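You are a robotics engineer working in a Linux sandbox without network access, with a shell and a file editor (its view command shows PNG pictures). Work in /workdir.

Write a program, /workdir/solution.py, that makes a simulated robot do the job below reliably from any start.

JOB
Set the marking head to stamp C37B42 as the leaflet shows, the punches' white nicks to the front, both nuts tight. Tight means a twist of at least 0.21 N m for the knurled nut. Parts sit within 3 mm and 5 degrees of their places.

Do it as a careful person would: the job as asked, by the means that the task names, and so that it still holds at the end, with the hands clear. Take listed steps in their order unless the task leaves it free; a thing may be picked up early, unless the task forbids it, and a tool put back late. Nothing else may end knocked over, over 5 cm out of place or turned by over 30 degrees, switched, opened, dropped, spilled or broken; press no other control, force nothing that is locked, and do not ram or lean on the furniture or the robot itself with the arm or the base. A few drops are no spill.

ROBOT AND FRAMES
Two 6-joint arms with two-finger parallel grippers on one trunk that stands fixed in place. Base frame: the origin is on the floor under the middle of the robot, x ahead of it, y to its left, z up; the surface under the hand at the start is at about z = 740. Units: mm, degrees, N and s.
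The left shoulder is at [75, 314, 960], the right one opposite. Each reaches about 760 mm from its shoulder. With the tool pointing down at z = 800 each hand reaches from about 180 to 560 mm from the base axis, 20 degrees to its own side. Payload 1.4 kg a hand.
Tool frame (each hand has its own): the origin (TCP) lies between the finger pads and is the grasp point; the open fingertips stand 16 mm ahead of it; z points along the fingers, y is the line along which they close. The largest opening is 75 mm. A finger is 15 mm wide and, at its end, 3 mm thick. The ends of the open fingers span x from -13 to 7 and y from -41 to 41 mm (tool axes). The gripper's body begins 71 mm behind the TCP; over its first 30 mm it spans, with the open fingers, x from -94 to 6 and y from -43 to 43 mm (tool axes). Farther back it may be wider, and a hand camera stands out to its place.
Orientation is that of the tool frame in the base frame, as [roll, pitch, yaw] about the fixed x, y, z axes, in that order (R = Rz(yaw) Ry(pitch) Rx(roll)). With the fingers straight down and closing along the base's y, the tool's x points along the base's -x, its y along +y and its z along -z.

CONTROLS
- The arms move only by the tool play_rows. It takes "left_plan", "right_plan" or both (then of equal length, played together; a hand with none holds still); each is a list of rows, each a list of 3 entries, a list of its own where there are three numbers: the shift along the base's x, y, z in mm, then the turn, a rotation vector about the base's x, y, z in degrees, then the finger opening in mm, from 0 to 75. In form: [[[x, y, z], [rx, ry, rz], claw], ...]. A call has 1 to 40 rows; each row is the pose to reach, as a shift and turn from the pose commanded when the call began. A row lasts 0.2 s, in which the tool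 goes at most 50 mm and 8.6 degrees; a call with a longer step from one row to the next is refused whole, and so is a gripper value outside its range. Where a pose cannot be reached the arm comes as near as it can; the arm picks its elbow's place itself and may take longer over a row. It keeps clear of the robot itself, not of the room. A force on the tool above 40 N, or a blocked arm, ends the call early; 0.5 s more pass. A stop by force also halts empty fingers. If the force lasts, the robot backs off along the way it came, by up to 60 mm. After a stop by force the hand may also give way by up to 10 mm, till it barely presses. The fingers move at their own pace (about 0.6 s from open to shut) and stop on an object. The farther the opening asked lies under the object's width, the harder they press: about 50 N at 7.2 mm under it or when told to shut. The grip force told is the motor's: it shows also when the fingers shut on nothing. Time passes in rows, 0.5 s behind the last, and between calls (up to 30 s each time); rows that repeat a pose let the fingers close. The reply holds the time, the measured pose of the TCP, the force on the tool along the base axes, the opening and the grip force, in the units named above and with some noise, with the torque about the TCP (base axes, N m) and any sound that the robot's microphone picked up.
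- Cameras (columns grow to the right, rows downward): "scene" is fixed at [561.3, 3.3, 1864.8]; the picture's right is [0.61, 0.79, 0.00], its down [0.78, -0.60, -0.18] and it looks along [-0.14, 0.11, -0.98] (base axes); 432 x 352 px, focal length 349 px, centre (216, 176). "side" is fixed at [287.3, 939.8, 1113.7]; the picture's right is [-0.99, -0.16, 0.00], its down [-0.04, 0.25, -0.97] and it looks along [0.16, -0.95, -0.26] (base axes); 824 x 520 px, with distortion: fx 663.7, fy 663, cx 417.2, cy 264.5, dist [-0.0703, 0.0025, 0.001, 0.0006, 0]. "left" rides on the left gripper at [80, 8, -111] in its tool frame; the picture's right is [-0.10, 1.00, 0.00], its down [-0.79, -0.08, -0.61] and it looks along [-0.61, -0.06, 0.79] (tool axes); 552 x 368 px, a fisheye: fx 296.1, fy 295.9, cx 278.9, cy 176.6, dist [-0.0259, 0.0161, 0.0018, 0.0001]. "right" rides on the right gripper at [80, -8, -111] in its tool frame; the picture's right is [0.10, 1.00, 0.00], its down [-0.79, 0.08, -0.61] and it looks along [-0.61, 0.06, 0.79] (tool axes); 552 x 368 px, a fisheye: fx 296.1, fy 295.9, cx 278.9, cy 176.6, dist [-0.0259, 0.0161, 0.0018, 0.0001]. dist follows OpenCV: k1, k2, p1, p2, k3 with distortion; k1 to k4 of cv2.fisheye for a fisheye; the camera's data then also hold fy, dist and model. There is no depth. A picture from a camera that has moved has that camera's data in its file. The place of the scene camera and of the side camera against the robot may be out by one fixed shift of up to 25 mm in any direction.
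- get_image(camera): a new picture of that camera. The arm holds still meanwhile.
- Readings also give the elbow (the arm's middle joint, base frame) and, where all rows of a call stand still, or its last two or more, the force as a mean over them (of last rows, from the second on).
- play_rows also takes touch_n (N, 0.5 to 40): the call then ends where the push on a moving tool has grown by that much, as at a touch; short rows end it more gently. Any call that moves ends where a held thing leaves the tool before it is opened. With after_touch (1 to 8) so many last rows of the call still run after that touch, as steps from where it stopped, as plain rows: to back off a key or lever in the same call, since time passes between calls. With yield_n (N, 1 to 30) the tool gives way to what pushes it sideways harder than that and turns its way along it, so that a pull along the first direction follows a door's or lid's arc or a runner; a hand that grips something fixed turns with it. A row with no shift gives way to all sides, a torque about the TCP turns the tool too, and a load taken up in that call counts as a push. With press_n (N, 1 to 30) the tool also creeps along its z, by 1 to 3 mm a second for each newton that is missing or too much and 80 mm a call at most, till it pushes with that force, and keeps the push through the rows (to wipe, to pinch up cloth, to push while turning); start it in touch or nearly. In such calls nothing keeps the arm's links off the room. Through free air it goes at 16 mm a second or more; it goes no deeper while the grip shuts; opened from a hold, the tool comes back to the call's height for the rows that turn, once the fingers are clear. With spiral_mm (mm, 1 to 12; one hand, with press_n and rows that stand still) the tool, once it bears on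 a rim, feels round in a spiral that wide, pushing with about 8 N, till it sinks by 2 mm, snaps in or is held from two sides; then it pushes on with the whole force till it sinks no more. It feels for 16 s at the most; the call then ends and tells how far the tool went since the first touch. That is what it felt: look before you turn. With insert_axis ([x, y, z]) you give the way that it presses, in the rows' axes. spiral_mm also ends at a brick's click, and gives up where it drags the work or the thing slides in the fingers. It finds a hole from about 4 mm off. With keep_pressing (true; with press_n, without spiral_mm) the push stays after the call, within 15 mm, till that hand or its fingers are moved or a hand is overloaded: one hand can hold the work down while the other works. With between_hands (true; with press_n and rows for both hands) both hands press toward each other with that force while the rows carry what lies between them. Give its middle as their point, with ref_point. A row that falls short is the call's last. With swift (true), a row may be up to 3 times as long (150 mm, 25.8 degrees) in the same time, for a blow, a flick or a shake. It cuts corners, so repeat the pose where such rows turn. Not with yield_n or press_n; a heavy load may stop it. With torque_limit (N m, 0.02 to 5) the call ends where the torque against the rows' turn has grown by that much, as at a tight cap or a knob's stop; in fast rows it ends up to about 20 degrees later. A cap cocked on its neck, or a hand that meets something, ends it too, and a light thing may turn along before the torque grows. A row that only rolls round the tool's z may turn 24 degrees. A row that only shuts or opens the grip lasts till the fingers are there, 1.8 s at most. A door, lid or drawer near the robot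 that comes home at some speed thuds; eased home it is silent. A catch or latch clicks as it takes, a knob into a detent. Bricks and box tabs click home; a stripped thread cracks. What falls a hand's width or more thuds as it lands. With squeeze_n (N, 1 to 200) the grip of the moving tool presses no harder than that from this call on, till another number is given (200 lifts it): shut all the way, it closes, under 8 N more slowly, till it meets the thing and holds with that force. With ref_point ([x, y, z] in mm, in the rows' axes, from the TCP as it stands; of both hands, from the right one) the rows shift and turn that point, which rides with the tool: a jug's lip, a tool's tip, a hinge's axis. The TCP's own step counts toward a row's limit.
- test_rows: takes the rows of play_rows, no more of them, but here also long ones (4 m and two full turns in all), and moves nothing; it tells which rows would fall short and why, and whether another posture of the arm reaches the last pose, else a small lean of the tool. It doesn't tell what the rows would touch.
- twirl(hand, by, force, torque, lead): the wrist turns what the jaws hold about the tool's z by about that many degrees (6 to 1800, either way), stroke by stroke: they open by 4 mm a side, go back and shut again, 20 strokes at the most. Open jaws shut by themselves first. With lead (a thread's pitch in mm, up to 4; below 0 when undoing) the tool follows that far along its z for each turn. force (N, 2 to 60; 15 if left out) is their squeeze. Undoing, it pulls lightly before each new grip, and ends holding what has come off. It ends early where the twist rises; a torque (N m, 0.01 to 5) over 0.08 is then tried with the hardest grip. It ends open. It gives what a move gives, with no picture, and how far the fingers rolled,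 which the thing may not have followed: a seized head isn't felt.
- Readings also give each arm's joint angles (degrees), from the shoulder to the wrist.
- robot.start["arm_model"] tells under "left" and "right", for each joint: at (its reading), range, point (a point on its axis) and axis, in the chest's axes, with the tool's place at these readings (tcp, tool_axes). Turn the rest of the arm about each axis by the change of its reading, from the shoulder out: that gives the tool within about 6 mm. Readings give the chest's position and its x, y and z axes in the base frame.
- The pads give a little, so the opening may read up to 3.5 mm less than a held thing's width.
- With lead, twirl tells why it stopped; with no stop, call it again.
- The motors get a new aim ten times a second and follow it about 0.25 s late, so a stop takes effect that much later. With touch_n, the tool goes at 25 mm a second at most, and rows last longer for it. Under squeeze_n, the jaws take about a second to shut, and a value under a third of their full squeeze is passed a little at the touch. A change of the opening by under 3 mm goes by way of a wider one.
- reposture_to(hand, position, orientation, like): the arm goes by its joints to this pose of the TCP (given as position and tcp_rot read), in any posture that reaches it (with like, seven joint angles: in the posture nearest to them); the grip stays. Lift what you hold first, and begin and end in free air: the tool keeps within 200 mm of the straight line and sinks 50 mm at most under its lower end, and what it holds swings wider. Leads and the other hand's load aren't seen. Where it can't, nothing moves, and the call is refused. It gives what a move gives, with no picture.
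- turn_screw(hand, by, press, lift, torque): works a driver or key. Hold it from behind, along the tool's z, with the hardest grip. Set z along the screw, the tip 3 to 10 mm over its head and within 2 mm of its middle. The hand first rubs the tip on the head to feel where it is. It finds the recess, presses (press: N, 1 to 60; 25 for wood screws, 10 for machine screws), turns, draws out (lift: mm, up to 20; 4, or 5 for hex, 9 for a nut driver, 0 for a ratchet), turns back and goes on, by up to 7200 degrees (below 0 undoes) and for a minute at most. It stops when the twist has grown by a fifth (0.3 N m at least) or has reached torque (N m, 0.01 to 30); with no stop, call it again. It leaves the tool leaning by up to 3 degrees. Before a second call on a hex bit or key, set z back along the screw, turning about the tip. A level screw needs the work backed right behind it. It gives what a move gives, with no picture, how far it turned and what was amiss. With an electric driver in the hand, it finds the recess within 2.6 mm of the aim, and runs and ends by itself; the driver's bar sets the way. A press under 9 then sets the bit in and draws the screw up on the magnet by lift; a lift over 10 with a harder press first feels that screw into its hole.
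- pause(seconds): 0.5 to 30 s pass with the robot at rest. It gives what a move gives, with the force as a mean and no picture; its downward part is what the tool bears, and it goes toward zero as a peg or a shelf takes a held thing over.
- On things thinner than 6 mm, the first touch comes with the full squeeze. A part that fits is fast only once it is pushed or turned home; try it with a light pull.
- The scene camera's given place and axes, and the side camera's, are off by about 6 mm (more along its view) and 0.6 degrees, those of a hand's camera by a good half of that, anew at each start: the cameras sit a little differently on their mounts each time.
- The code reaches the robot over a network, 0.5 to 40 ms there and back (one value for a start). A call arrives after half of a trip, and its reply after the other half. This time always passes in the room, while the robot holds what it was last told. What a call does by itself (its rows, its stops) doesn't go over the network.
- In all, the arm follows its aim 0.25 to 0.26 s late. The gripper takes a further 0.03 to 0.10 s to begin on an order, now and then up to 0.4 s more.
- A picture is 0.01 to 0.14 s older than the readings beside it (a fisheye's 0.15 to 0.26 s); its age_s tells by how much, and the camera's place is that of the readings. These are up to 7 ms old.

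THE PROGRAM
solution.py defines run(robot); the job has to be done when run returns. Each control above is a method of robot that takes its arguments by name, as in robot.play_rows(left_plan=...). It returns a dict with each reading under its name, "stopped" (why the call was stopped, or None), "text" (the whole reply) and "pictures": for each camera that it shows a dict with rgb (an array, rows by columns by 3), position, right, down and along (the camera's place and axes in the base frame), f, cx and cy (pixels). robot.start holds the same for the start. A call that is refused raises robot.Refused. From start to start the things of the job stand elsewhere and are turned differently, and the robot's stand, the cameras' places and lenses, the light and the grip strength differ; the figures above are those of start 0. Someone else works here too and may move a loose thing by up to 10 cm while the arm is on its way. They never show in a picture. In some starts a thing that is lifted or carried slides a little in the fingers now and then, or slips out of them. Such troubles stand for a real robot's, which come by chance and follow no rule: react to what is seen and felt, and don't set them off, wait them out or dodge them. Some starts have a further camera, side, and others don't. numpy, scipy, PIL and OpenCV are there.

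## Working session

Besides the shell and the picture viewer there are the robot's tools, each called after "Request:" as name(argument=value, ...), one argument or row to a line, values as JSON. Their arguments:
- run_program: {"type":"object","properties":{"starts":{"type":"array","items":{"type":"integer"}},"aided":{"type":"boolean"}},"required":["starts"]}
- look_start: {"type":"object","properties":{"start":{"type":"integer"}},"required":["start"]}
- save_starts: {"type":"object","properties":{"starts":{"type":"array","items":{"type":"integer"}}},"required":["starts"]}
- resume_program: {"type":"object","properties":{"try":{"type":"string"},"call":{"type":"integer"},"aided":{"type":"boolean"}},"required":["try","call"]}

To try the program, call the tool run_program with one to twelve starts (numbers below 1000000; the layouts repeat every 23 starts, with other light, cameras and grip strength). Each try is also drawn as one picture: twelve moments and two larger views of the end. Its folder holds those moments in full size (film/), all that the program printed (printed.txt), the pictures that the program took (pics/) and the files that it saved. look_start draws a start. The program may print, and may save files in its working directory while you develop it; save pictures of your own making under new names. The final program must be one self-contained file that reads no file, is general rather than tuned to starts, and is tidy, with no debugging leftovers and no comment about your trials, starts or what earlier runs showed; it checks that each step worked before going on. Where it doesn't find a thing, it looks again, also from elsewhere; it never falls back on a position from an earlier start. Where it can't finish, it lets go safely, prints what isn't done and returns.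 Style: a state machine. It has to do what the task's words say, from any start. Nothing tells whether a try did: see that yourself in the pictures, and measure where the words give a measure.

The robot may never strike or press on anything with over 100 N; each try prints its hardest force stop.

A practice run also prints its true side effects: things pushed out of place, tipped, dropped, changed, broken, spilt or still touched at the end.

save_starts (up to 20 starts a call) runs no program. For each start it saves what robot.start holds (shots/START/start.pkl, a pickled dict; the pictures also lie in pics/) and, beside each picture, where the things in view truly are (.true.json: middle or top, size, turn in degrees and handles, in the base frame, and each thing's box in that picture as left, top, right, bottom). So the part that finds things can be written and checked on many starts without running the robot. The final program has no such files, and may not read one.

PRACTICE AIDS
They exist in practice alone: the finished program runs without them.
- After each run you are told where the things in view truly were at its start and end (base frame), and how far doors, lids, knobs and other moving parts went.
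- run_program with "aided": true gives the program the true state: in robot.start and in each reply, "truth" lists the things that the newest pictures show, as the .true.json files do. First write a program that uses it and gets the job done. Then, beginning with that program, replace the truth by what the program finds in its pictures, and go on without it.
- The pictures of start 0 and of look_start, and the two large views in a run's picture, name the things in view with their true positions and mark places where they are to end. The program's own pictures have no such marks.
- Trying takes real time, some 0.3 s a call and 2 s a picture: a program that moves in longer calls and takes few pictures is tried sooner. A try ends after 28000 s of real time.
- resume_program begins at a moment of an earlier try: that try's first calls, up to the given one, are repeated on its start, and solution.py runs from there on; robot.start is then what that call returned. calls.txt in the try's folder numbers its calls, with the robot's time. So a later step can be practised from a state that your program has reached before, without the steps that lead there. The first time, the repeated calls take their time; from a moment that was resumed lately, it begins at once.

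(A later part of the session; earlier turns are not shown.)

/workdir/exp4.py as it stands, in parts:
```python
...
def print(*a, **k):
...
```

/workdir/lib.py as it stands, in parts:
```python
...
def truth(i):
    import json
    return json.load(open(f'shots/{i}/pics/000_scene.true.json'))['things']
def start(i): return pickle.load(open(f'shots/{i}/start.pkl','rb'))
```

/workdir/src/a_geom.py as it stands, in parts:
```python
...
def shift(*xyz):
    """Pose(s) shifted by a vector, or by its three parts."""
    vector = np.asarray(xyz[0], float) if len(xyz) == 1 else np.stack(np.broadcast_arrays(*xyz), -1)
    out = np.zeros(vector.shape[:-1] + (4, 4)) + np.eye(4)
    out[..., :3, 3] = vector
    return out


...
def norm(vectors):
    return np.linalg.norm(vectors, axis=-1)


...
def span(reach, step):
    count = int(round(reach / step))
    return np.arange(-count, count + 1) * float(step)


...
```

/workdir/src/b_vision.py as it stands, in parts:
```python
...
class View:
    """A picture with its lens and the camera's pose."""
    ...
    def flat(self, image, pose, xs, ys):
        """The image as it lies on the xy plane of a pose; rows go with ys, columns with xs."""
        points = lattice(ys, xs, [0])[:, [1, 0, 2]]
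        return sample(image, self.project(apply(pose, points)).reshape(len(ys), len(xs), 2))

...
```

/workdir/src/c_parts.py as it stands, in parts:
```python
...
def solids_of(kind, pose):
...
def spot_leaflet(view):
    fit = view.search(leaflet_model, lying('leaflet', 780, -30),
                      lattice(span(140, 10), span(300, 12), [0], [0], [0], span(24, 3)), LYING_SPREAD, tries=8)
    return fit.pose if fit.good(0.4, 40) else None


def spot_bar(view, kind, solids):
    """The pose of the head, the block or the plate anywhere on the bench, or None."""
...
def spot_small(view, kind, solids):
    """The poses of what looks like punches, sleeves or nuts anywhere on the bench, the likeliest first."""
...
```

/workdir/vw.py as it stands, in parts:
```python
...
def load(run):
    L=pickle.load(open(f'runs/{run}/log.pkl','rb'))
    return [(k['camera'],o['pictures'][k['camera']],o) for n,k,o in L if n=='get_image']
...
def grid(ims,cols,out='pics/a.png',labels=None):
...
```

```bash
cd /workdir && cat src/f_job.py
```

```text
# ------------------------------------------------------------------ the job

LEANS = np.arange(0, 66, 3.0)
ALL_LEANS = np.arange(-39, 61, 3.0)
ANY_YAW = turn(2, np.arange(0, 360, 10))
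THREAD_PITCH = 1.25
THREAD_LENGTH = 7.6
STARTING_TURN = 60  # degrees that start a nut on its thread
TIGHTENING = 0.42  # N m; twice what the job asks for
TWIST_PER_DEGREE = 0.025  # how fast the twist grows once a nut bears on the plate
PATIENCE = 12  # setbacks allowed in one step


class Handling:
    """How a kind of part is gripped and fitted."""

    def __init__(self, heels, width, play, weight, entry, release, twins, steepest, rights_itself):
        self.grasps = np.vstack([grasp(heel, 0, LEANS) for heel in heels])
        self.leans = np.tile(LEANS, len(heels))
        self.merits = -0.025 * np.abs(self.leans - 15) - 0.7 * (np.arange(len(self.leans)) // len(LEANS))
        self.width, self.play, self.weight = width, play, weight  # play: how much wider the fingers open
        self.entry, self.release = entry, release  # heights over the seat
        self.twins = twins  # the turns that leave the part as it is
        self.steepest = steepest  # the lean from which the camera's view gets poor
        self.rights_itself = rights_itself  # the tilt from which it falls back on its underside


HANDLING = {
    'punch': Handling([(0, 0, 28)], 16, 16, 1.1, POCKET_DEPTH, 11, turn(2, [0]), 57, 13),
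    'sleeve': Handling([(0, 0, 4)], 22, 18, 0.2, STUD_HEIGHT, 3, ANY_YAW, 39, 35),
    'plate': Handling([(78.4, 0, -2.5), (78.4, 0, 1.8)], 39.2, 19, 4.3, STUD_HEIGHT - SLEEVE_HEIGHT, 10,
                      turn(2, [0, 180]), 48, 4),
    'nut': Handling([(0, 0, 3.5)], 29, 19, 0.8, STUD_HEIGHT - SLEEVE_HEIGHT - PLATE_HEIGHT, THREAD_LENGTH,
                    ANY_YAW, 33, 30)}
STEPS = ([(f'punch {sign}', pocket @ shift(0, 0, -POCKET_DEPTH)) for sign, pocket in zip(CODE, POCKETS)]
         + [('sleeve', stud) for stud in STUDS] + [('plate', shift(0, 0, HEAD_TOP + SLEEVE_HEIGHT))]
         + [('nut', stud @ shift(0, 0, SLEEVE_HEIGHT + PLATE_HEIGHT)) for stud in STUDS])


def rough_grasps(part):
    """Grasps from above on a part as it lies, in its frame, and the width that each of them meets."""
    how, grasps, widths = HANDLING[part.kind], [], []
    if part.kind == 'plate':
        return np.vstack(how.twins[:, None] @ how.grasps), np.full(2 * len(how.grasps), how.width)
    for side in ANY_YAW[::9] if part.kind == 'punch' else ANY_YAW:
        closing = (part.pose @ side)[:3, 0]
        if abs(closing[2]) < (0.4 if part.kind == 'punch' else 0.09):
            frame, back = shift(part.middle()), unit(np.cross(EZ, closing))
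            frame[:3, :3] = np.transpose([closing, back, np.cross(closing, back)])
            frame = inverse(part.pose) @ frame
            corners = apply(inverse(frame), corners_of(part.kind))
            low, high = corners[:, 2].min(), corners[:, 2].max()
            for heel in {max(z, low + 3.5) for z in (-6, high - 15)}:
                grasps.append(frame @ grasp((0, 0, heel), 0, ALL_LEANS))
                widths += [np.ptp(corners[:, 0]) if part.kind == 'punch' else how.width] * len(ALL_LEANS)
    return np.reshape(grasps, (-1, 4, 4)), np.array(widths)


class Job(Cell):
    """The state machine. Each state is a method that returns the next one; a Trouble leads to recover."""

    def __init__(self, robot):
        super().__init__(robot)
        self.steps = list(STEPS)
        self.part = self.how = self.seat = None  # the step in hand
        self.grasp = self.width = None  # how the part is to be taken
        self.goal = None  # where it is to go in the head's frame; None for a stop on the bench
        self.stops = 0  # how often it was set down
        self.setbacks = []  # the tool's poses at which this step went wrong
        self.thread_left = 0.0

    def work(self, state):
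        while state:
            try:
                state = state()
            except (Trouble, self.robot.Refused) as trouble:
                print(f'Setback: {trouble}.')
                self.setbacks.append(self.arm.tool())
                state = self.recover if len(self.setbacks) <= PATIENCE else self.give_up

    # ---- getting to know the bench

    def survey(self):
        """Finds the things roughly, then sights the head with both hands."""
        self.things, self.sightings, self.head, self.scene_shift = [], [], None, np.zeros(3)
        for arm in self.arms:
            if arm.mount is None:
                arm.picture()
        for view in self.overviews():
            for kind in ('leaflet', 'head', 'block', 'plate', 'sleeve', 'nut'):
                if not self.all(kind):
                    self.things += [Thing(kind, pose) for pose in spot(view, kind, self.solids())[:2]]
            if self.all('head'):
                break
        else:
            raise Trouble('the marking head is not in sight')
        self.things += [Thing('rest', plate.pose @ shift(0, 0, -REST_HEIGHT), on=plate) for plate in self.all('plate')]
        self.head = self.all('head')[0]
        rough = place_of(self.head.pose)
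        for arm in self.arms[::-1]:
            self.meet_head(arm)
        self.scene_shift = (place_of(self.head.pose) - rough) * [1, 1, 0]
        for thing in self.things:
            if thing is not self.head:
                thing.pose = shift(self.scene_shift) @ thing.pose
        return self.read_punches

    def read_punches(self):
        """Reads the labels in the type block from the front, from more places till they are beyond doubt."""
        block = self.seek('block')
        self.things = [thing for thing in self.things if thing.kind != 'punch']
        punches = [Thing('punch', block.pose @ place, on=block) for place in BLOCK_PLACES]
        self.things += punches
        scores = np.zeros((len(punches), len(SIGNS)))
        for arm, tool in self.reading_places(block):
            self.reach(arm, tool, WIDE_OPEN)
            view = arm.picture()
            if not self.locate(arm, view, block, 20):
                raise Trouble('the type block is not where it was')
            scores += [sign_scores(view, punch.pose @ LABEL, self.solids(punch)) for punch in punches]
            signs = linear_sum_assignment(-scores)[1]
            own = scores[:, signs].diagonal()
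            swaps = own[:, None] + own - scores[:, signs] - scores[:, signs].T + np.eye(len(signs))
            say('read', ''.join(SIGNS[k] for k in signs), own.min(), swaps.min())  # DEV
            if own.min() > 0.5 and swaps.min() > 0.15:
                for punch, sign in zip(punches, signs):
                    punch.name = f'punch {SIGNS[sign]}'
                return self.find
        raise Trouble('the punches cannot be read')

    # ---- fetching a part

    def find(self):
        if not self.steps:
            return self.finish
        name, self.seat = self.steps[0]
        self.part = self.last_handled = self.seek(name)
        self.how = HANDLING[self.part.kind]
        return self.plan if lean_of(self.part.pose) < 25 else self.plan_detour

    def merits(self, tools, gap, rise, solids, to_see=None):
        """How well each arm can work at the tool poses; it shuns those that have led to a setback."""
        merits = []
        for arm in self.arms:
            ease = self.ease(arm, tools, gap, rise, solids)
            merit = np.where(ease > 0, ease - 0.002 * np.abs(solve_joints(arm.hand, tools)[0][..., 5]), -np.inf)
            merits.append(merit - 2 * ~self.in_sight(arm, tools, to_see) if to_see else merit)
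        for failed in self.setbacks:
            alike = (tools[..., :3, :3] * failed[:3, :3]).sum((-1, -2)) > 2.97
            merits -= 0.3 * alike * (norm(place_of(tools) - place_of(failed)) < 70) + np.zeros_like(merits)
        return np.array(merits)

    def taking_merits(self, tools, width):
        part = self.part
        sunk = shift(0, 0, max(TABLE - apply(part.pose, corners_of(part.kind))[:, 2].min(), 0))
        return self.merits(sunk @ tools, width + self.how.play, 50, self.solids(part), None if part.on else part)

    def fitting_merits(self, goals, grasps):
        how = self.how
        beside = self.all('punch') if self.part.kind in ('punch', 'plate') else []
        turns = turn(2, [0, -STARTING_TURN / 2, -STARTING_TURN] if self.part.kind == 'nut' else [0])
        tools = self.head.pose @ goals[:, None] @ turns[:, None, None] @ shift(0, 0, how.release) @ grasps
        return self.merits(tools, how.width + 8, how.entry - how.release + 25, self.solids(self.part, *beside)).min(1)

    def plan(self):
        """Chooses arm, grasp and the part's turn at both ends, if one grasp serves for both."""
        part, how = self.part, self.how
        sources, goals = part.pose @ how.twins, self.seat @ how.twins
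        here = self.taking_merits(sources[:, None] @ how.grasps, how.width)
        there = self.fitting_merits(goals, how.grasps)
        total = np.where(how.leans <= how.steepest + 9 * self.stops, here.max(1) + there.max(1) + how.merits, -np.inf)
        if total.max() < -self.stops - 0.3 * len(self.setbacks):
            return self.plan_detour
        which, best = np.unravel_index(total.argmax(), total.shape)
        self.arm, self.grasp, self.width = self.arms[which], how.grasps[best], how.width
        part.pose, self.goal = sources[here[which, :, best].argmax()], goals[there[which, :, best].argmax()]
        say('plan', part.name, self.arm.hand, 'direct', 'lean', how.leans[best], best // len(LEANS), 'merit', here.max(1)[which, best], there.max(1)[which, best], place_of(part.pose), round(yaw_of(part.pose) + 90), round(yaw_of(self.goal)))  # DEV
        return self.take

    def plan_detour(self):
        """Chooses a grasp that will do to set the part down in a better place, or a better way up."""
        part = self.part
        grasps, widths = rough_grasps(part)
        from_top = lean_of(grasps @ TOOL_DOWN)
        if part.kind == 'sleeve':
            from_top = np.minimum(from_top, 180 - from_top)
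        merits = np.full((2, len(grasps)), -np.inf)
        for width in set(widths):
            merits[:, widths == width] = self.taking_merits(part.pose @ grasps[widths == width], width)
        merits -= (0.015 if lean_of(part.pose) < 25 else 0.12) * np.abs(from_top - 10)
        if self.stops > PATIENCE or not np.isfinite(merits).any():
            part.seen = False
            raise Trouble(f'neither arm can take the {part.name}')
        which, best = np.unravel_index(merits.argmax(), merits.shape)
        self.arm, self.grasp, self.width, self.goal = self.arms[which], grasps[best], widths[best], None
        say('plan', part.name, self.arm.hand, 'detour', 'lean', ALL_LEANS[best % len(ALL_LEANS)], 'from top', from_top[best], 'merit', merits.max(), place_of(part.pose))  # DEV
        return self.take

    def holding(self):
        return abs(self.arm.gap - self.width + 1) < 3

    def keep_eye_on(self, unsure):
        """Finds the part anew on the way to it, unless it is screened from the camera."""
        arm, part = self.arm, self.part
        if part.on or self.in_sight(arm, arm.tool(), part):
            if not self.locate(arm, arm.picture(), part, unsure):
                raise Trouble(f'the {part.name} is not where it was')

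    def take(self):
        """Closes in on the part, looking on the way, grips it and lifts it."""
        arm, part = self.arm, self.part
        self.reach(arm, shift(0, 0, 38) @ part.pose @ self.grasp, self.width + self.how.play)
        self.keep_eye_on(18)
        arm.settle(shift(0, 0, 24) @ part.pose @ self.grasp, 2.5, 6)
        for _ in range(3):
            arm.settle(part.pose @ self.grasp, 1.5, 1.5, tries=4)
            self.keep_eye_on(5)
            error = between(inverse(self.grasp), inverse(arm.tool()) @ part.pose)
            if norm(error[:3]) < 3:
                break
        arm.set_fingers(0)
        say('take', FITS[-1][4:6], place_of(part.pose), 'error', error, 'gap', arm.gap)  # DEV
        if not self.holding():
            part.fallen = True
            raise Trouble(f'the fingers missed the {part.name}')
        grip = nudged(inverse(self.grasp), error * [1, 0, 1, 0, 1, 0])
        arm.hold(part, grip, self.how.weight, middle_of(part.kind, grip))
        arm.glide(shift(0, 0, 50) @ part.pose @ self.grasp, 5)
        self.lift_off(part)
        return self.put_aside if self.goal is None else self.bring

    def put_aside(self):
        """Sets the part down on the bench: upright and facing the robot, as far as this grip allows."""
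        arm, part = self.arm, self.part
        turned = rested(part.kind, np.vstack(ANY_YAW[:, None] @ grasp((0, 0, 0), 0, ALL_LEANS)) @ arm.grip)
        places = np.array([self.free_place(part, y) for y in (0, 220 * SIDE[arm.hand])])
        poses = places[:, None] @ turned
        tilt, off = lean_of(poses), np.abs(yaw_of(inverse(self.head.pose) @ poses[..., None, :, :] @ self.how.twins)).min(-1)
        if part.kind == 'sleeve':
            tilt = np.minimum(tilt, 180 - tilt)
        worth = np.where(tilt < self.how.rights_itself, 12 - 0.15 * tilt - 0.015 * off - [[0], [0.8]], -0.15 * np.abs(tilt - 88))
        tools = shift(0, 0, TABLE + 2 - places[0, 2, 3]) @ poses @ inverse(arm.grip)
        worth += self.merits(tools, self.width + 16, 40, self.solids())[self.arms.index(arm)]
        worth += np.minimum(clearance(shift(0, 0, 20) @ tools, apply(arm.grip, corners_of(part.kind)), self.solids()) - 12, 0)
        if not np.isfinite(worth).any():
            raise Trouble(f'the {part.name} cannot be set down')
        pose = poses[np.unravel_index(worth.argmax(), worth.shape)]
        say('aside', place_of(pose), 'tilt', lean_of(pose), 'yaw', yaw_of(pose), 'tool lean', lean_of(pose @ inverse(arm.grip) @ TOOL_DOWN), worth.max())  # DEV
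        self.reach(arm, shift(0, 0, 25) @ pose @ inverse(arm.grip))
        arm.press(shift(0, 0, np.full(5, -4.0)) @ pose @ inverse(arm.grip), 0.8, arm.weight_at)
        part.pose, part.fallen = pose, lean_of(pose) > 3 or lean_of(arm.grip @ TOOL_DOWN) > 57 or bool(self.setbacks)
        self.stops += 1
        self.let_go(self.width + 16)
        return self.find

    # ---- fitting it

    def over(self, x, y, z, yaw=0.0):
        """The tool's pose(s) with the held part so far from its goal."""
        return self.head.pose @ self.goal @ shift(x, y, z) @ turn(2, yaw) @ inverse(self.arm.grip)

    def astray(self):
        """The held part's pose in its goal's frame."""
        return inverse(self.head.pose @ self.goal) @ self.arm.part()

    def height(self):
        """How high the held part stands over its goal; for the plate, at the higher of its holes."""
        ends = lattice([-82, 82] if self.part.kind == 'plate' else [0], [0], [0])
        return apply(self.astray(), ends)[:, 2].max()

    def look_in_hand(self):
        """Sights the head, and how the part lies in the fingers."""
        arm, model = self.arm, MODELS[self.part.kind]
        view = arm.picture()
        if not self.holding():
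            raise Trouble(f'the {self.part.name} slipped from the fingers')
        self.sight_head(arm, view)
        s = FITS[-1][4:6]  # DEV
        pose, solids = arm.part(), self.solids()

        def merit(fit):
            if self.part.kind != 'punch':
                return fit.share
            return (fit.share + sign_scores(view, fit.pose @ LABEL, (), self.part.name[-1])[0]) / 2

        near = view.fit(model, pose, GRIPPED, solids, (4, 3, 2))
        fit = view.fit(model, pose, FIRM, solids, (4, 3, 2))
        if merit(near) < 0.75 or near.share > fit.share + 0.25:
            slides = lattice(span(12, 1.5), [0], span(12, 1.5), [0], span(15, 5), [0]).reshape(-1, 3)
            slid = view.search(model, pose, (slides @ arm.tool()[:3, :3].T).reshape(-1, 6), GRIPPED, solids, tries=8,
                               judge=lambda fit: merit(fit) - 0.008 * norm(between(pose, fit.pose)))
            say('SLID?', merit(fit), merit(near), merit(slid), between(pose, slid.pose))  # DEV
            if merit(slid) > max(merit(fit) + 0.1 + 0.008 * norm(between(pose, slid.pose)), 0.7):
                fit = slid
        say('look', s, 'part', fit.share, fit.count, six_of(inverse(arm.part()) @ fit.pose), 'rel', six_of(self.astray())); _note(view, model, fit, solids)  # DEV
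        if fit.good(0.5, 15):
            arm.grip = inverse(arm.tool()) @ fit.pose

    def can_fit(self):
        """Whether the seat can be reached with the part as it now lies in the fingers."""
        merits = self.fitting_merits(self.goal[None], inverse(self.arm.grip))
        unchanged = norm(between(inverse(self.grasp), self.arm.grip)) < 6
        return unchanged or np.isfinite(merits[self.arms.index(self.arm)]).any()

    def bring(self):
        if self.can_fit():
            self.reach(self.arm, self.over(0, 0, self.how.entry + 25))
            self.look_in_hand()
        return self.insert if self.can_fit() else self.put_aside

    def insert(self):
        """Bears lightly on the entry, in ever wider circles, till the part goes in."""
        arm, how = self.arm, self.how
        for radius in (2, 3, 3, 4, 5, 6):
            arm.settle(self.over(0, 0, how.entry + 8))
            self.look_in_hand()
            if self.feel(0, 1.3) or self.feel(radius, 1.8):
                if self.part.kind != 'nut':
                    arm.glide(self.over(*place_of(self.astray())[:2], how.release), 2.5, 1.2)
                    if self.height() < how.release + 5:
                        return self.release
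                elif self.start_thread():
                    return self.release
            else:
                self.look_in_hand()
                self.rest_on_entry()
        self.goal = None
        raise Trouble(f'the {self.part.name} does not go in')

    def feel(self, radius, force):
        share = np.linspace(0, 1, 24 if radius else 7)
        way = radius * np.sin(np.pi * share) * np.exp(5j * np.pi * share)
        self.arm.press(self.over(way.real, way.imag, self.how.entry - 2), force, place_of(self.arm.grip))
        say('feel', radius, six_of(self.astray()), 'depth', self.how.entry - self.height())  # DEV
        depth = self.how.entry - self.height()
        return 0.1 < depth < 4 if self.part.kind == 'nut' else depth > 3

    def rest_on_entry(self):
        """The camera tells the part's distance least well; the height at which it rests corrects that."""
        arm = self.arm
        ray = unit(place_of(arm.grip) - place_of(arm.mount))
        slope = arm.tool()[2, :3] @ ray
        arm.grip = shift(ray * np.clip(self.how.entry - self.height(), -3, 3) * slope / (slope ** 2 + 0.15)) @ arm.grip

    def start_thread(self):
        """Turns the nut on a little, and tries with a light pull whether the thread has taken."""
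        arm, (x, y, z) = self.arm, place_of(self.astray())
        arm.press(self.over(x, y, z, np.linspace(0, -STARTING_TURN, 14)), 2.0, place_of(arm.grip))
        z = self.height()
        arm.press(self.over(x, y, np.full(5, z + 2), -STARTING_TURN), -1.5, place_of(arm.grip))
        say('pull', z, self.height())  # DEV
        return self.height() < z + 2.5 and abs(z - THREAD_LENGTH) < 2.5

    def let_go(self, opening):
        arm = self.arm
        arm.hold(None)
        arm.set_fingers(opening)
        arm.glide(shift(0, 0, 30) @ arm.tool_at(arm.aim), 4)

    def release(self):
        self.part.seat = self.seat
        self.thread_left = THREAD_LENGTH if self.part.kind == 'nut' else 0
        self.move_head(self.head.pose)
        self.let_go(self.width + (4 if self.part.kind == 'punch' else 10))
        return self.check

    def stands(self, arm):
        """The fitted part's pose in its seat's frame, as a new picture shows; None if it is not there."""
        part, view = self.part, arm.picture()
        if not self.sight_head(arm, view):
            return None
        seat, solids = self.head.pose @ self.seat, self.solids(part)
        if part.kind == 'punch':
            say('stands', part.name, sign_scores(view, seat @ LABEL, solids, part.name[-1]))  # DEV
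            return np.eye(4) if sign_scores(view, seat @ LABEL, solids, part.name[-1]) > 0.6 else None
        nudges = lattice([0], [0], np.arange(0, self.how.entry + 2, 1.0), [0], [0], [0])
        fit = view.search(MODELS[part.kind], seat, nudges, SEATED, solids)
        pose = inverse(seat) @ fit.pose
        say('stands', part.name, fit.share, fit.count, pose[2, 3], norm(pose[:2, 3]))  # DEV
        return pose if fit.good(0.55, 25) and norm(pose[:2, 3]) < 3 else None

    def check(self):
        """Sees whether the part sits as it should, if need be from other sides."""
        part, others = self.part, self.viewpoints(self.part)
        pose = self.stands(self.arm)
        for arm, tool in itertools.islice(others, 3):
            if pose is not None and pose[2, 3] < self.thread_left + 2.2:
                break
            self.reach(arm, tool, WIDE_OPEN)
            pose = self.stands(arm)
        if pose is not None and pose[2, 3] < self.thread_left + 2.2:
            return self.screw if self.thread_left else self.tick_off
        if pose is not None and part.kind == 'nut' and pose[2, 3] < THREAD_LENGTH + 1:
            self.thread_left = pose[2, 3]
        else:
            part.pose = self.head.pose @ self.seat @ (np.eye(4) if pose is None else pose)
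            part.seat, part.fallen = None, True
        raise Trouble(f'the {part.name} is not in its place')

    def tick_off(self):
        self.steps.pop(0)
        self.part.home = True
        self.part, self.stops, self.setbacks = None, 0, []
        return self.find

    # ---- running a nut down

    def best_stroke(self):
        """The arm and grasp that turn the nut farthest in one stroke, with the first and last yaw."""
        yaws, options = span(150, 5), []
        poses = self.head.pose @ self.seat @ turn(2, yaws)
        for arm in self.arms:
            easy = self.ease(arm, poses[:, None] @ self.how.grasps, self.width + self.how.play, 35, self.solids(self.part)) > 0.4
            for k, lean in enumerate(LEANS):
                bounds = np.flatnonzero(np.diff(np.r_[0, easy[:, k], 0])).reshape(-1, 2)
                options += [(yaws[end - 1] - yaws[first] - 2 * lean, arm, self.how.grasps[k], yaws[end - 1], yaws[first])
                            for first, end in bounds if end - first > 6]
        if not options:
            raise Trouble('neither arm can turn the nut')
        return max(options, key=lambda option: option[0])[1:]

    def screw(self):
        """Turns the nut stroke by stroke; the last turn goes in small steps, till the twist is there."""
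        self.arm, self.grasp, first, last = self.best_stroke()
        arm, opening = self.arm, self.width + self.how.play
        say('screw', arm.hand, lean_of(self.grasp @ TOOL_DOWN), first, last)  # DEV

        def at(yaw, height):
            return self.head.pose @ self.seat @ shift(0, 0, max(height, 0)) @ turn(2, yaw) @ self.grasp

        def swing(start, end, height):
            return arm.joints_for(at(np.linspace(start, end, int(abs(end - start) / 7) + 2)[1:], height))

        self.reach(arm, at(first, 35), opening)
        for _ in range(int(4000 / (first - last))):
            pose = self.stands(arm)
            if pose is not None:
                self.thread_left += 0.4 * np.clip(pose[2, 3] - 0.7 - self.thread_left, -1, 0.4)
            height = self.thread_left
            arm.settle(at(first, height), 2.0, 2.5)
            arm.set_fingers(0)
            if not self.holding():
                raise Trouble('the fingers missed the nut')
            yaw, twist = first, 0.0
            loose_till = first - (height - 0.9) / THREAD_PITCH * 360
            while yaw > last and twist < TIGHTENING:
                onward = max(min(loose_till, yaw - 2 - (TIGHTENING - twist) / TWIST_PER_DEGREE), last)
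                arm.play(swing(yaw, onward, height))
                self.thread_left = max(self.thread_left - (yaw - onward) / 360 * THREAD_PITCH, 0.1)
                yaw, twist = onward, arm.twist()
                if twist > .1: say('twist', yaw, twist, TAP.last[arm.hand + '_wrist_torque'][2], arm.gap, self.thread_left)  # DEV
            if twist >= TIGHTENING:
                self.thread_left = 0
                self.let_go(opening)
                return self.check
            arm.set_fingers(opening)
            arm.play(swing(yaw, first, height + 1), 1.0)
        raise Trouble('the nut does not come tight')

    # ---- setbacks and the end

    def recover(self):
        """Backs the hand out, and takes the step up where it now stands."""
        arm, part = self.arm, self.part
        if arm.held and not self.holding():
            if arm.gap > 5:
                self.width, self.goal = arm.gap + 1, None
            else:
                if norm((place_of(arm.part()) - place_of(part.pose))[:2]) > 20:
                    self.lift_off(part)
                    part.pose = lying(part.kind, *place_of(arm.part())[:2], yaw_of(arm.part()))
                part.fallen = True
                arm.hold(None)
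        for each in self.arms:
            self.back_out(each)
        if not self.all('punch') or any(punch.name == 'punch' for punch in self.all('punch')):
            return self.read_punches if self.scene_shift.any() else self.survey
        if arm.held:
            return self.put_aside if self.goal is None else self.bring
        return self.check if part and part.seat is not None else self.find

    def finish(self):
        for arm in self.arms:
            self.park(arm)
        print(f'The head is set to {CODE}, and both nuts are tight.')

    def give_up(self):
        """Puts down what is held, takes the hands away and tells what is left to do."""
        actions = [self.put_aside] if self.arm.held else []
        actions += [lambda arm=arm, act=act: act(arm) for arm in self.arms for act in (self.back_out, self.park)]
        for action in actions:
            try:
                action()
            except (Trouble, self.robot.Refused) as trouble:
                print(f'Setback: {trouble}.')
        print('Not done: ' + (', '.join(name for name, _ in self.steps) or 'parking the hands') + '.')


def run(robot):
    job = Job(robot)
    job.work(job.survey)
```

```bash
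cd /workdir && cat devtail.py exp4.py st.py scene_test.py ed.py show.py zoom.py off.py re_.py
```

```text
# ======================= development only =======================
import pickle, time, os, copy
np.set_printoptions(precision=2, suppress=True, linewidth=200)
class Tap:
    def __init__(s, robot):
        s.r = robot; s.start = robot.start; s.Refused = robot.Refused; s.n = 0; s.log = []; s.t = 0; s.pics = 0; s.truth = None
        os.makedirs('v', exist_ok=True)
    def __reduce__(s): return (str, ('tap',))
    def __getattr__(s, name):
        def call(**k):
            o = getattr(s.r, name)(**k); s.n += 1; s.t = o.get('time', s.t); s.truth = o.get('truth')
            e = dict(o)
            if o.get('pictures'):
                e['pictures'] = {c: {a: b for a, b in p.items() if a != 'rgb'} for c, p in o['pictures'].items()}
                for c, p in o['pictures'].items(): cv2.imwrite(f'v/{s.n}.png', p['rgb'][..., ::-1]); s.pics += 1
            s.log.append((s.n, name, k, e)); s.last = o
            return o
        return call
TAP = None; FITS = []
def _f(x):
    if isinstance(x, (float, np.floating)): return f'{x:.2f}'.rstrip('0').rstrip('.') if abs(x) < 1 else f'{x:.1f}'
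    if isinstance(x, (np.ndarray, tuple, list)): return '[' + ' '.join(_f(y) for y in x) + ']'
    return str(x)
def say(*a): print(f'{TAP.n} {TAP.t:.0f}s', *map(_f, a), file=open('dev.txt', 'a'))
_fit, _search = View.fit, View.search
def _note(view, model, f, solids):
    E = model(view.eye(f.pose)).moved(f.pose); E = E[view.shows(E.points, solids)]
    FITS.append((TAP.n, getattr(model, '__name__', '?'), view.pose.copy(), f.pose, f.share, f.count, np.float32(view.project(E.points))))
def fit2(self, model, pose, spread, solids=(), *a, **k):
    f = _fit(self, model, pose, spread, solids, *a, **k)
    if not getattr(self, 'busy', 0): _note(self, model, f, solids)
    return f
def search2(self, model, pose, nudges, spread, solids=(), *a, **k):
    self.busy = 1; f = _search(self, model, pose, nudges, spread, solids, *a, **k); self.busy = 0; _note(self, model, f, solids); return f
View.fit, View.search = fit2, search2
def run(robot):
    global TAP
    TAP = Tap(robot); t0 = time.time()
    try: dev(TAP)
    except Exception:
        import traceback; say('CRASH', ''.join(traceback.format_exc().splitlines(True)[-12:])); print('CRASH')
    finally:
        pickle.dump((TAP.log, FITS), open('log.pkl', 'wb')); say('real', round(time.time() - t0), 'cpu', round(time.process_time()), 'pics', TAP.pics)
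def start_no():
    import re
    return int(re.findall(r'start(\d+)', os.getcwd())[-1])
def tr(word): return [(t['centre'], t['yaw'], t['tilt']) for t in (TAP.truth or []) if word in t['name']]
class _P(pickle.Pickler):
    def persistent_id(s, o):
        if isinstance(o, Tap): return 'TAP'
        if isinstance(o, type) and globals().get(o.__name__) is o and o.__module__ == __name__: return o.__name__
class _U(pickle.Unpickler):
    def persistent_load(s, k): return globals()[k]
def keep(job, name):
    os.makedirs('st', exist_ok=True); _P(open(f'st/{TAP.n:04d}_{name}.pkl', 'wb')).dump(job)
def restore(path):
    job = _U(open('/workdir/runs/' + path, 'rb')).load(); TAP.n = int(os.path.basename(path)[:4])
    if getattr(job, 'part', None): job.how = HANDLING[job.part.kind]
    return job, getattr(job, os.path.basename(path)[5:-4], None)
def watch(*names):
    for name in names:
        def wrap(f, name=name):
            def g(self): keep(self, name); return f(self)
            g.__name__ = name
            return g
        setattr(Job, name, wrap(getattr(Job, name)))
watch('find', 'plan', 'bring', 'insert', 'screw', 'recover', 'check')
_print = print
def print(*a, **k):
    if 'file' not in k:
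        say('PRINT', *a)
        if a[0].startswith('Setback'):
            if getattr(JOB, 'part', None):
                word = {'punch C': 'letter c', 'punch 3': 'three', 'punch 7': 'seven', 'punch B': 'letter b', 'punch 4': 'four', 'punch 2': 'two'}.get(JOB.part.name, JOB.part.name)
                say('TRUTH', tr(word))
            return
    _print(*a, **k)
def dev(robot):
    global JOB
    JOB = Job(robot)
    JOB.work(JOB.survey)
import sys,glob,re
for d in sorted(glob.glob(f'runs/{sys.argv[1]}_start*'),key=lambda s:int(s.split('start')[1])):
    L=open(d+'/dev.txt').read().splitlines()
    print('==',d[5:],int(d.split('start')[1])%23,L[-1],'feels',sum(' feel ' in l for l in L))
    cur='';last=''
    for l in L[:-1]:
        if ' plan ' in l: cur=' '.join(l.split()[3:6])
        if re.search('PRINT|SLID|CRASH|Error'+('|'+sys.argv[2] if len(sys.argv)>2 else ''),l) and 'head is set' not in l:
            t=l.split(' ',2)[-1]
            if t!=last: print('  ',cur,'|',l.replace('PRINT ','').replace('Setback: ','')[:130])
            last=t
from lib import *
import time,sys
out={};t0=time.time()
for i in range(int(sys.argv[1]),int(sys.argv[2])):
    v=View(start(i)['pictures']['scene']);T=truth(i);N={t['name']:t for t in T}
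    r={'leaflet':spot_leaflet(v)};S=solids_of('leaflet',r['leaflet']) if r['leaflet'] is not None else []
    for k in('head','block','plate'):
        r[k]=spot_bar(v,k,S)
        if r[k] is not None:S+=solids_of(k,r[k])
    if r['plate'] is not None:S+=solids_of('rest',r['plate']@shift(0,0,-14))
    b=(np.array(N['letter b punch']['centre'])+N['figure three punch']['centre'])[:2]/2
    eb=r['block'][:2,3]-b;ep=r['plate'][:2,3]-N['stripper plate']['centre'][:2] if r['plate'] is not None else eb*np.nan;e=np.nanmean([eb,ep],0)
    s=''
    for k,n in(('sleeve','buffer sleeve'),('nut','knurled nut')):
        s+=f' {k[0]}'+str([int(min(norm(p[:2,3]-e-t['centre'][:2]) for t in T if t['name']==n)) for p in spot_small(v,k,S)])
    f=lambda p:None if p is None else np.int_(np.round(np.r_[p[:2,3]-e,yaw_of(p)]))
    out[i]=dict(head=f(r['head']),leaflet=f(r['leaflet']))
    print(i,'H',f(r['head']),'L',f(r['leaflet']),eb.round(),ep.round(),int(yaw_of(r['block'])-N['letter b punch']['yaw']),s)
print(time.time()-t0);pickle.dump(out,open('scene.pkl','wb'))
def sub(f,a,b):
    f={'a':'src/a_geom.py','b':'src/b_vision.py','c':'src/c_parts.py','d':'src/d_arm.py','e':'src/e_cell.py','f':'src/f_job.py'}.get(f,f)
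    s=open(f).read(); assert s.count(a)==1,(f,s.count(a),a); open(f,'w').write(s.replace(a,b))
import sys
from vw import *
def show(run,ns,cols=3,s=1.1,box=None,marks=True,out='pics/a.png',g=.8):
    ims=[];cache={}
    for n in ns:
        r,n=n if isinstance(n,tuple) else (run,n)
        if r not in cache: cache[r]=pickle.load(open(f'runs/{r}/log.pkl','rb'))[1]
        im=gam(up(cv2.imread(f'runs/{r}/v/{n}.png')[...,::-1],s),g).copy()
        last={f[1]:f for f in cache[r] if f[0]==n}
        for f,col in zip(last.values() if marks else[],[(255,0,255),(0,255,0),(0,255,255),(255,255,0),(255,128,0)]*3):
            for u in f[6]: cv2.circle(im,tuple(np.int32(((u+.5)*s-.5)*16).tolist()),12,col,-1,cv2.LINE_AA,4)
        im=flip(im)
        if box: im=im[int(box[1]*s):int(box[3]*s),int(box[0]*s):int(box[2]*s)]
        ims.append(im)
    grid(ims,cols,out,labels=ns)
from vw import *
def zoom(items,name,cols=4,s=5,half=(45,40),marks=True,g=.8,out='pics/a.png'):
    ims=[];cache={}
    for r,n in items:
        if r not in cache: cache[r]=pickle.load(open(f'runs/{r}/log.pkl','rb'))[1]
        f=[f for f in cache[r] if f[0]==n and name in f[1]][-1]
        c=f[6].mean(0)
        for m in ([0,1] if marks==2 else [marks]):
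            M=np.array([[-s,0,s*(c[0]+half[0])],[0,-s,s*(c[1]+half[1])]],float)
            im=gam(cv2.warpAffine(cv2.imread(f'runs/{r}/v/{n}.png')[...,::-1],M,(int(2*s*half[0]),int(2*s*half[1])),flags=cv2.INTER_CUBIC),g).copy()
            if m:
                for u in f[6]: cv2.circle(im,tuple(np.int32((M@np.r_[u,1])*16).tolist()),16,(255,0,255),-1,cv2.LINE_AA,4)
            ims.append(im)
    grid(ims,cols,out,labels=[f'{r[9:]}:{n}' for r,n in items for _ in range(2 if marks==2 else 1)])
from lib import *
class R0:
    def __init__(s,st): s.start=st
def frames(run):
    "list of (n, hand, view(with pose as used), arm-reading reply, fits)"
    L,F=pickle.load(open(f'runs/{run}/log.pkl','rb')); last=None; out=[]
    for n,name,k,o in L:
        if 'left_position' in o: last=o
        if name=='get_image' and k['camera'] in SIDE and last is not None:
            h=k['camera']; p=dict(o['pictures'][h]); p['rgb']=cv2.imread(f'runs/{run}/v/{n}.png')[...,::-1]
            out.append((n,h,p,last,[f for f in F if f[0]==n],o.get('truth')))
    return out
def mounts(run):
    L,F=pickle.load(open(f'runs/{run}/log.pkl','rb')); i=int(run.split('start')[1]); st=start(i) if i<40 else None; out={}
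    for n,name,k,o in [l for l in L if l[1]=='get_image'][:2]:
        h=k['camera']; a=Arm(R0(st),h); p=dict(o['pictures'][h]); p['rgb']=cv2.imread(f'runs/{run}/v/{n}.png')[...,::-1]
        a.find_mount(View(p)); out[h]=a.mount
    return out

def views(run):
    "n -> (view with final pose used and gripper mask, fits, hand, gap)"
    out={}
    for n,h,p,last,F,T in frames(run):
        if F: 
            v=View(p); v.pose=F[-1][2]; out[n]=(v,F,h,last[h+'_finger_gap'])
    return out
def lines(run,word):
    return [l.split() for l in open(f'runs/{run}/dev.txt') if word in l]
WORD={'C':'letter c','3':'three','7':'seven','B':'letter b','4':'four','2':'two'}
def true_head(run):
    i=int(run.split('start')[1])%23
    return shift(555 if i in(19,22) else 505,{0:100,2:100,18:100,7:50,9:50,6:-50,13:-50,5:-100,10:-100,22:-100}.get(i,0),740)@turn(2,-90)
def events(run,word):
    "(n, name, lean) for log lines with word"
    name=None;out=[]
    for l in open(f'runs/{run}/dev.txt'):
        w=l.split()
        if len(w)<3: continue
        if w[2]=='plan': name=' '.join(w[3:5]) if w[3]=='punch' else w[3]; lean=float(w[w.index('lean')+1])
        if w[2]==word: out.append((int(w[0]),name,lean,l))
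    return out
HH={'punch':22,'sleeve':8,'plate':4,'nut':7.3}
def true_of(T,name,near):
    c=[t for t in T or [] if (WORD[name[-1]] if name[:5]=='punch' else name) in t['name'] and 'rest' not in t['name']]
    return min(c,key=lambda t:norm(t['centre']-near)) if c else None
from off import *
import os
def say(*a): pass
class _U(pickle.Unpickler):
    def persistent_load(s,k): return None if k=='TAP' else globals()[k]
def job(run,i=-1,name='recover'):
    f=sorted(_g.glob(f'runs/{run}/st/*_{name}.pkl'))[i]; return _U(open(f,'rb')).load()
import glob as _g, lib
lib.say=say
```

```bash
cd /workdir && cat lib.py vw.py plan_test.py; (python scene_test.py 0 20 > /tmp/s1.txt & python scene_test.py 20 40 > /tmp/s2.txt; wait); cat /tmp/s1.txt /tmp/s2.txt
```

```text
import glob as _g
exec(''.join(open(f).read() for f in sorted(_g.glob('/workdir/src/*.py'))))
from vw import *
def draw(v,E,s=2,im=None,col=(255,0,255)):
    im=up(v.rgb,s) if im is None else im
    for u in v.project(E.points): cv2.circle(im,tuple(np.int32(((u+.5)*s-.5)*16).tolist()),14,col,-1,cv2.LINE_AA,4)
    return im
def truth(i):
    import json
    return json.load(open(f'shots/{i}/pics/000_scene.true.json'))['things']
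def start(i): return pickle.load(open(f'shots/{i}/start.pkl','rb'))
import pickle,cv2,numpy as np,glob
np.set_printoptions(precision=2,suppress=True,linewidth=190)
def load(run):
    L=pickle.load(open(f'runs/{run}/log.pkl','rb'))
    return [(k['camera'],o['pictures'][k['camera']],o) for n,k,o in L if n=='get_image']
def up(im,s): return cv2.resize(im,None,fx=s,fy=s,interpolation=cv2.INTER_CUBIC if s>=1 else cv2.INTER_AREA)
def grid(ims,cols,out='pics/a.png',labels=None):
    H=max(i.shape[0] for i in ims);W=max(i.shape[1] for i in ims);o=[]
    for k,i in enumerate(ims):
        if i.ndim==2: i=np.dstack([i]*3)
        c=np.zeros((H,W,3),np.uint8);c[:i.shape[0],:i.shape[1]]=np.clip(i,0,255)
        if labels is not None: cv2.putText(c,str(labels[k]),(3,14),0,0.5,(255,255,0),1)
        o.append(c)
    while len(o)%cols:o.append(o[0]*0)
    cv2.imwrite(out,np.vstack([np.hstack(o[i:i+cols]) for i in range(0,len(o),cols)])[...,::-1])
def flip(im): return np.ascontiguousarray(im[::-1,::-1])
def gam(im,g=.6): return (255*(im/255.)**g).astype(np.uint8)
"offline kinematic walk through the planner: no robot, perfect knowledge"
from re_ import *
import sys,time
G=lib.__dict__
LOG=[]
def say(*a):
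    if a[0] in('plan','aside'): LOG.append(a)
G['say']=say;G['FITS']=[[0]*7]
class FArm(Arm):
    def play(s,path,tremor=0,torque=0,opening=None):
        s.aim=s.q=np.asarray(path)[-1]
        if opening is not None: s.opening=s.gap=opening if opening else J.width-1
    def take_command(s): pass
class FJob(Job):
    def keep_eye_on(s,u): pass
    def look_in_hand(s): pass
    def confirm(s,t):
        next(s.viewpoints(t)); 
        if t.fallen: t.pose=settle(t)
        t.seen=True;t.fallen=False;return True
    def insert(s): s.arm.glide(s.over(0,0,s.how.release)); return s.release
    def check(s):
        if s.part.kind=='nut': a,g,f,l=s.best_stroke(); LOG.append(('screw',a.hand,f-l))
        return s.tick_off
def settle(t):
    p=t.pose;tilt=lean_of(p)
    if t.kind=='sleeve' and tilt>90: p=p@shift(0,0,16)@turn(0,180);tilt=180-tilt
    lim={'punch':(20,160),'sleeve':(53,127),'nut':(78,110),'plate':(80,100)}[t.kind]
    to=0 if tilt<lim[0] else 90 if tilt<lim[1] else 180
    ax=unit(np.cross(EZ,p[:3,2]));m=middle_of(t.kind,p)
    return squared(t.kind,shift(m[0],m[1],740)@rested(t.kind,pose_of(np.r_[0,0,0,ax*(to-tilt)])@p))
def make(i):
    global J
    r=R0(start(i));r.Refused=KeyError;J=j=FJob(r);j.arms=[FArm(r,h) for h in SIDE];j.arm=j.arms[0]
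    for a in j.arms: a.mount=shift(80,8*SIDE[a.hand],-111)
    T=truth(i);N={t['name']:t for t in T};b=(np.array(N['letter b punch']['centre'])+N['figure three punch']['centre'])[:2]/2
    j.head=Thing('head',true_head(f'start{i}'));blk=Thing('block',lying('block',*b,N['letter b punch']['yaw']))
    L=pickle.load(open('scene.pkl','rb'))[i]['leaflet'];pl=Thing('plate',lying('plate',*N['stripper plate']['centre'][:2],N['stripper plate']['yaw']))
    j.things=[j.head,blk,Thing('leaflet',lying('leaflet',*L)),pl,Thing('rest',pl.pose@shift(0,0,-14),on=pl)]
    for sg,p in zip('78BCH12345',BLOCK_PLACES): t=Thing('punch',blk.pose@p,on=blk);t.name='punch '+sg;j.things.append(t)
    for t in T:
        for k in('sleeve','nut'):
            if k in t['name']: j.things.append(Thing(k,lying(k,*t['centre'][:2])))
    j.scene_shift=np.ones(3);LOG.clear();return j
def text():
    o=''
    for a in LOG:
        if a[0]=='plan': o+=f" {a[1][-1] if 'punch' in a[1] else a[1][:2]}:{a[2][0]}{'' if a[3]=='direct' else '~'}{a[5]:.0f}"+('!' if a[3]=='direct' and min(a[8],a[9])<.4 else '')
        elif a[0]=='aside': o+=f">({a[1][0]:.0f},{a[1][1]:.0f},t{a[3]:.0f})"
        else: o+=f"[{a[1][0]}{a[2]:.0f}]"
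    return o
def go(j):
    G['print']=lambda s: LOG.append(('screw',' ',0)) or (ERR.append(s) if 'is set' not in s and s not in ERR else 0)
    ERR.clear();j.work(j.find);return text().replace('[ 0]','')+' '+' '.join(ERR)[:150]
ERR=[]
if __name__=='__main__':
    for i in range(int(sys.argv[1]),int(sys.argv[2])): t0=time.time();print(i,go(make(i)),round(time.time()-t0))
0 H [504 101 -90] L [736  60 -89] [20. -2.] [21. -9.] 0  s[2, 1] n[3, 3, 369, 293]
1 H [505  -1 -90] L [ 703 -103  -96] [-14.  22.] [-13.  21.] 0  s[0, 2] n[110, 2, 0, 66]
2 H [504 100 -90] L [705  10 -84] [-8. -9.] [ -7. -15.] 0  s[1, 3, 452] n[6, 5, 388, 453]
3 H [504   2 -90] L [711  57 -85] [ -0. -10.] [ -4. -16.] 0  s[6, 4] n[3, 4, 185, 129]
4 H [505  -1 -90] L [727  37 -91] [21.  1.] [25.  1.] 0  s[1, 2] n[88, 3, 1, 99]
5 H [505 -99 -90] L [722 -23 -88] [ 8. 20.] [ 8. 13.] 0  s[1, 2] n[90, 166, 5, 275]
6 H [504 -49 -90] L [ 715 -139  -89] [-24.   4.] [-25.  -2.] 0  s[3, 1] n[3, 2, 222, 185]
7 H [504  51 -90] L [700   3 -81] [ 3. -9.] [  9. -17.] 0  s[1, 3] n[46, 3, 5, 154]
8 H [506  -1 -90] L [724  -4 -86] [-20.   4.] [-20.   6.] 0  s[0, 0] n[2, 2, 91, 208]
9 H [505  50 -90] L [718 106 -91] [-13. -10.] [-11.  -9.] 0  s[0, 1] n[1, 159, 220, 3]
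10 H [ 506 -100  -89] L [726  -7 -91] [ 19. -28.] [nan nan] 0  s[1, 1] n[5, 921, 850, 858]
11 H [506   0 -90] L [720  42 -91] [-6. 16.] [-8. 18.] 0  s[2, 2] n[1, 1, 227, 111]
12 H [505   0 -90] L [683 121 -84] [ 8. -4.] [ 9. -5.] 0  s[1, 2] n[0, 56, 0, 391]
13 H [505 -50 -90] L [ 716 -124  -90] [14.  2.] [16. -2.] 0  s[1, 0] n[1, 5, 107, 113]
14 H [505   0 -90] L [710 -25 -85] [-3. 11.] [-3. 12.] 0  s[0, 1] n[113, 1, 177, 215]
15 H [505   0 -90] L [706 -57 -85] [11. 11.] [11.  6.] 0  s[4, 1] n[3, 6, 110, 245]
16 H [505   1 -90] L [664 -89 -87] [25.  1.] [22. -4.] 0  s[1, 1] n[96, 1, 2, 74]
17 H [505   1 -90] L [732  62 -90] [-14.   6.] [-13.   7.] 0  s[2, 2] n[82, 181, 1, 1]
18 H [505 101 -90] L [732 178 -90] [12.  7.] [10.  8.] 0  s[2, 1] n[1, 1, 90, 139]
19 H [555   0 -90] L [757  70 -96] [ 9. -3.] [13. -2.] 0  s[0, 2] n[3, 117, 4, 96]
37.90392088890076
20 H [505   0 -91] L [679 -39 -96] [-13. -18.] [-15. -26.] 0  s[5, 2, 269] n[3, 70, 6, 96]
21 H [505   0 -91] L [728  56 -94] [ 9. 11.] [5. 8.] 0  s[0, 5] n[1, 2, 122, 757]
22 H [555 -99 -90] L [ 761 -141  -87] [ -2. -22.] [  1. -25.] 0  s[0] n[920, 0, 3, 174]
23 H [505 101 -91] L [733  59 -89] [ 6. 20.] [ 4. 14.] 0  s[3, 2] n[3, 3, 167, 238]
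24 H [503  -2 -89] L [ 702 -111  -95] [12. 16.] [14.  7.] 0  s[5, 2] n[5, 4, 126, 161]
25 H [506 100 -90] L [704   6 -84] [-9. 17.] [-7. 20.] 0  s[2, 2] n[4, 173, 388, 137]
26 H [506   0 -90] L [707  50 -85] [-4. -7.] [-7. -6.] 0  s[1, 1] n[1, 1, 184, 149]
27 H [505   0 -89] L [729  43 -91] [ 12. -13.] [ 17. -16.] 0  s[1, 2] n[2, 3, 89, 93]
28 H [ 504 -100  -91] L [720 -25 -88] [ 23. -14.] [ 23. -21.] 0  s[1, 1] n[3, 3, 91, 169]
29 H [505 -49 -90] L [ 717 -140  -89] [ 9. -5.] [ 8. -8.] 0  s[2, 2] n[200, 1, 1, 71]
30 H [504  50 -90] L [695  -1 -82] [-21.   2.] [-27.  -6.] 0  s[4, 2] n[6, 7, 45, 160]
31 H [505  -2 -90] L [711  -5 -87] [-10.   8.] [-9.  0.] 0  s[0, 3] n[5, 85, 270, 186]
32 H [505  50 -90] L [721 106 -91] [ 4. 13.] [ 5. 13.] 0  s[1, 0] n[159, 2, 222, 3]
33 H [ 505 -100  -89] L [723  -4 -90] [-22.  -2.] [-16.  -5.] 0  s[2, 1] n[4, 863, 916, 928]
34 H [505   1 -90] L [724  51 -90] [ 7. -3.] [ 15. -12.] 0  s[1, 5] n[9, 8, 105, 179]
35 H [505   1 -90] L [682 121 -84] [ -1. -14.] [ -1. -19.] 0  s[4, 2] n[4, 97, 56, 133]
36 H [506 -51 -90] L [ 713 -115  -91] [-11.  24.] [-14.  21.] 0  s[1, 1] n[2, 1, 103, 275]
37 H [505  -1 -90] L [709 -27 -86] [  1. -11.] [  1. -11.] 0  s[1, 1] n[116, 0, 179, 1]
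38 H [506   0 -89] L [688 -59 -84] [-7.  2.] [-3. -1.] 0  s[4, 2] n[5, 6, 110, 243]
39 H [505   0 -90] L [665 -88 -86] [ 3. 18.] [ 8. 17.] 0  s[0, 2] n[3, 4, 84, 100]
37.79166102409363
```

```bash
cd /workdir && cat > nut_cache.py <<'E'
from lib import *
import sys
out={}
for i in range(int(sys.argv[1]),int(sys.argv[2])):
    v=View(start(i)['pictures']['scene']);T=truth(i);N={t['name']:t for t in T}
    r={'leaflet':spot_leaflet(v)};S=solids_of('leaflet',r['leaflet']) if r['leaflet'] is not None else []
    for k in('head','block','plate'):
        r[k]=spot_bar(v,k,S)
        if r[k] is not None:S+=solids_of(k,r[k])
    b=(np.array(N['letter b punch']['centre'])+N['figure three punch']['centre'])[:2]/2
    eb=r['block'][:2,3]-b;ep=r['plate'][:2,3]-N['stripper plate']['centre'][:2] if r['plate'] is not None else eb*np.nan;e=np.nanmean([eb,ep],0)
    out[i]=(r,e)
pickle.dump(out,open(f'nc{sys.argv[1]}.pkl','wb'))
E
(python nut_cache.py 0 20 & python nut_cache.py 20 40; wait)
cat > nut_test.py <<'E'
from lib import *
C={**pickle.load(open('nc0.pkl','rb')),**pickle.load(open('nc20.pkl','rb'))}
ims=[];labs=[]
for i,(r,e) in C.items():
    v=View(start(i)['pictures']['scene']);T=truth(i)
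    S=[s for k,p in r.items() if p is not None for s in solids_of(k,p)]
    sl=spot_small(v,'sleeve',S)[:2]
    S+=[s for p in sl for s in solids_of('sleeve',p)]
    P=spot_small(v,'nut',S)
    d=[int(min(norm(p[:2,3]-e-t['centre'][:2]) for t in T if t['name']=='knurled nut')) for p in P]
    if max(d[:2])>12:
        print(i,d)
        for p,dd in zip(P,d):
            ims.append(v.flat(v.rgb,shift(*p[:2,3],753),span(50,.8),span(50,.8)));labs.append(f'{i}:{dd}')
grid(ims,12,labels=labs)
E
python nut_test.py
```

```text
1 [67, 110, 2, 0]
4 [88, 3, 1, 99]
5 [90, 166, 5, 275]
7 [46, 3, 5, 154]
9 [1, 159, 220, 3]
10 [5, 921, 850, 858]
12 [0, 56, 0, 391]
14 [113, 1, 177, 215]
16 [96, 1, 2, 74]
17 [82, 181, 1, 1]
19 [3, 117, 4, 96]
20 [3, 70, 6, 96]
22 [920, 0, 3, 174]
25 [4, 173, 388, 141]
29 [200, 1, 1, 71]
31 [5, 85, 270, 186]
32 [159, 2, 222, 3]
33 [4, 863, 916, 928]
35 [4, 97, 56, 133]
37 [116, 0, 179, 1]
```

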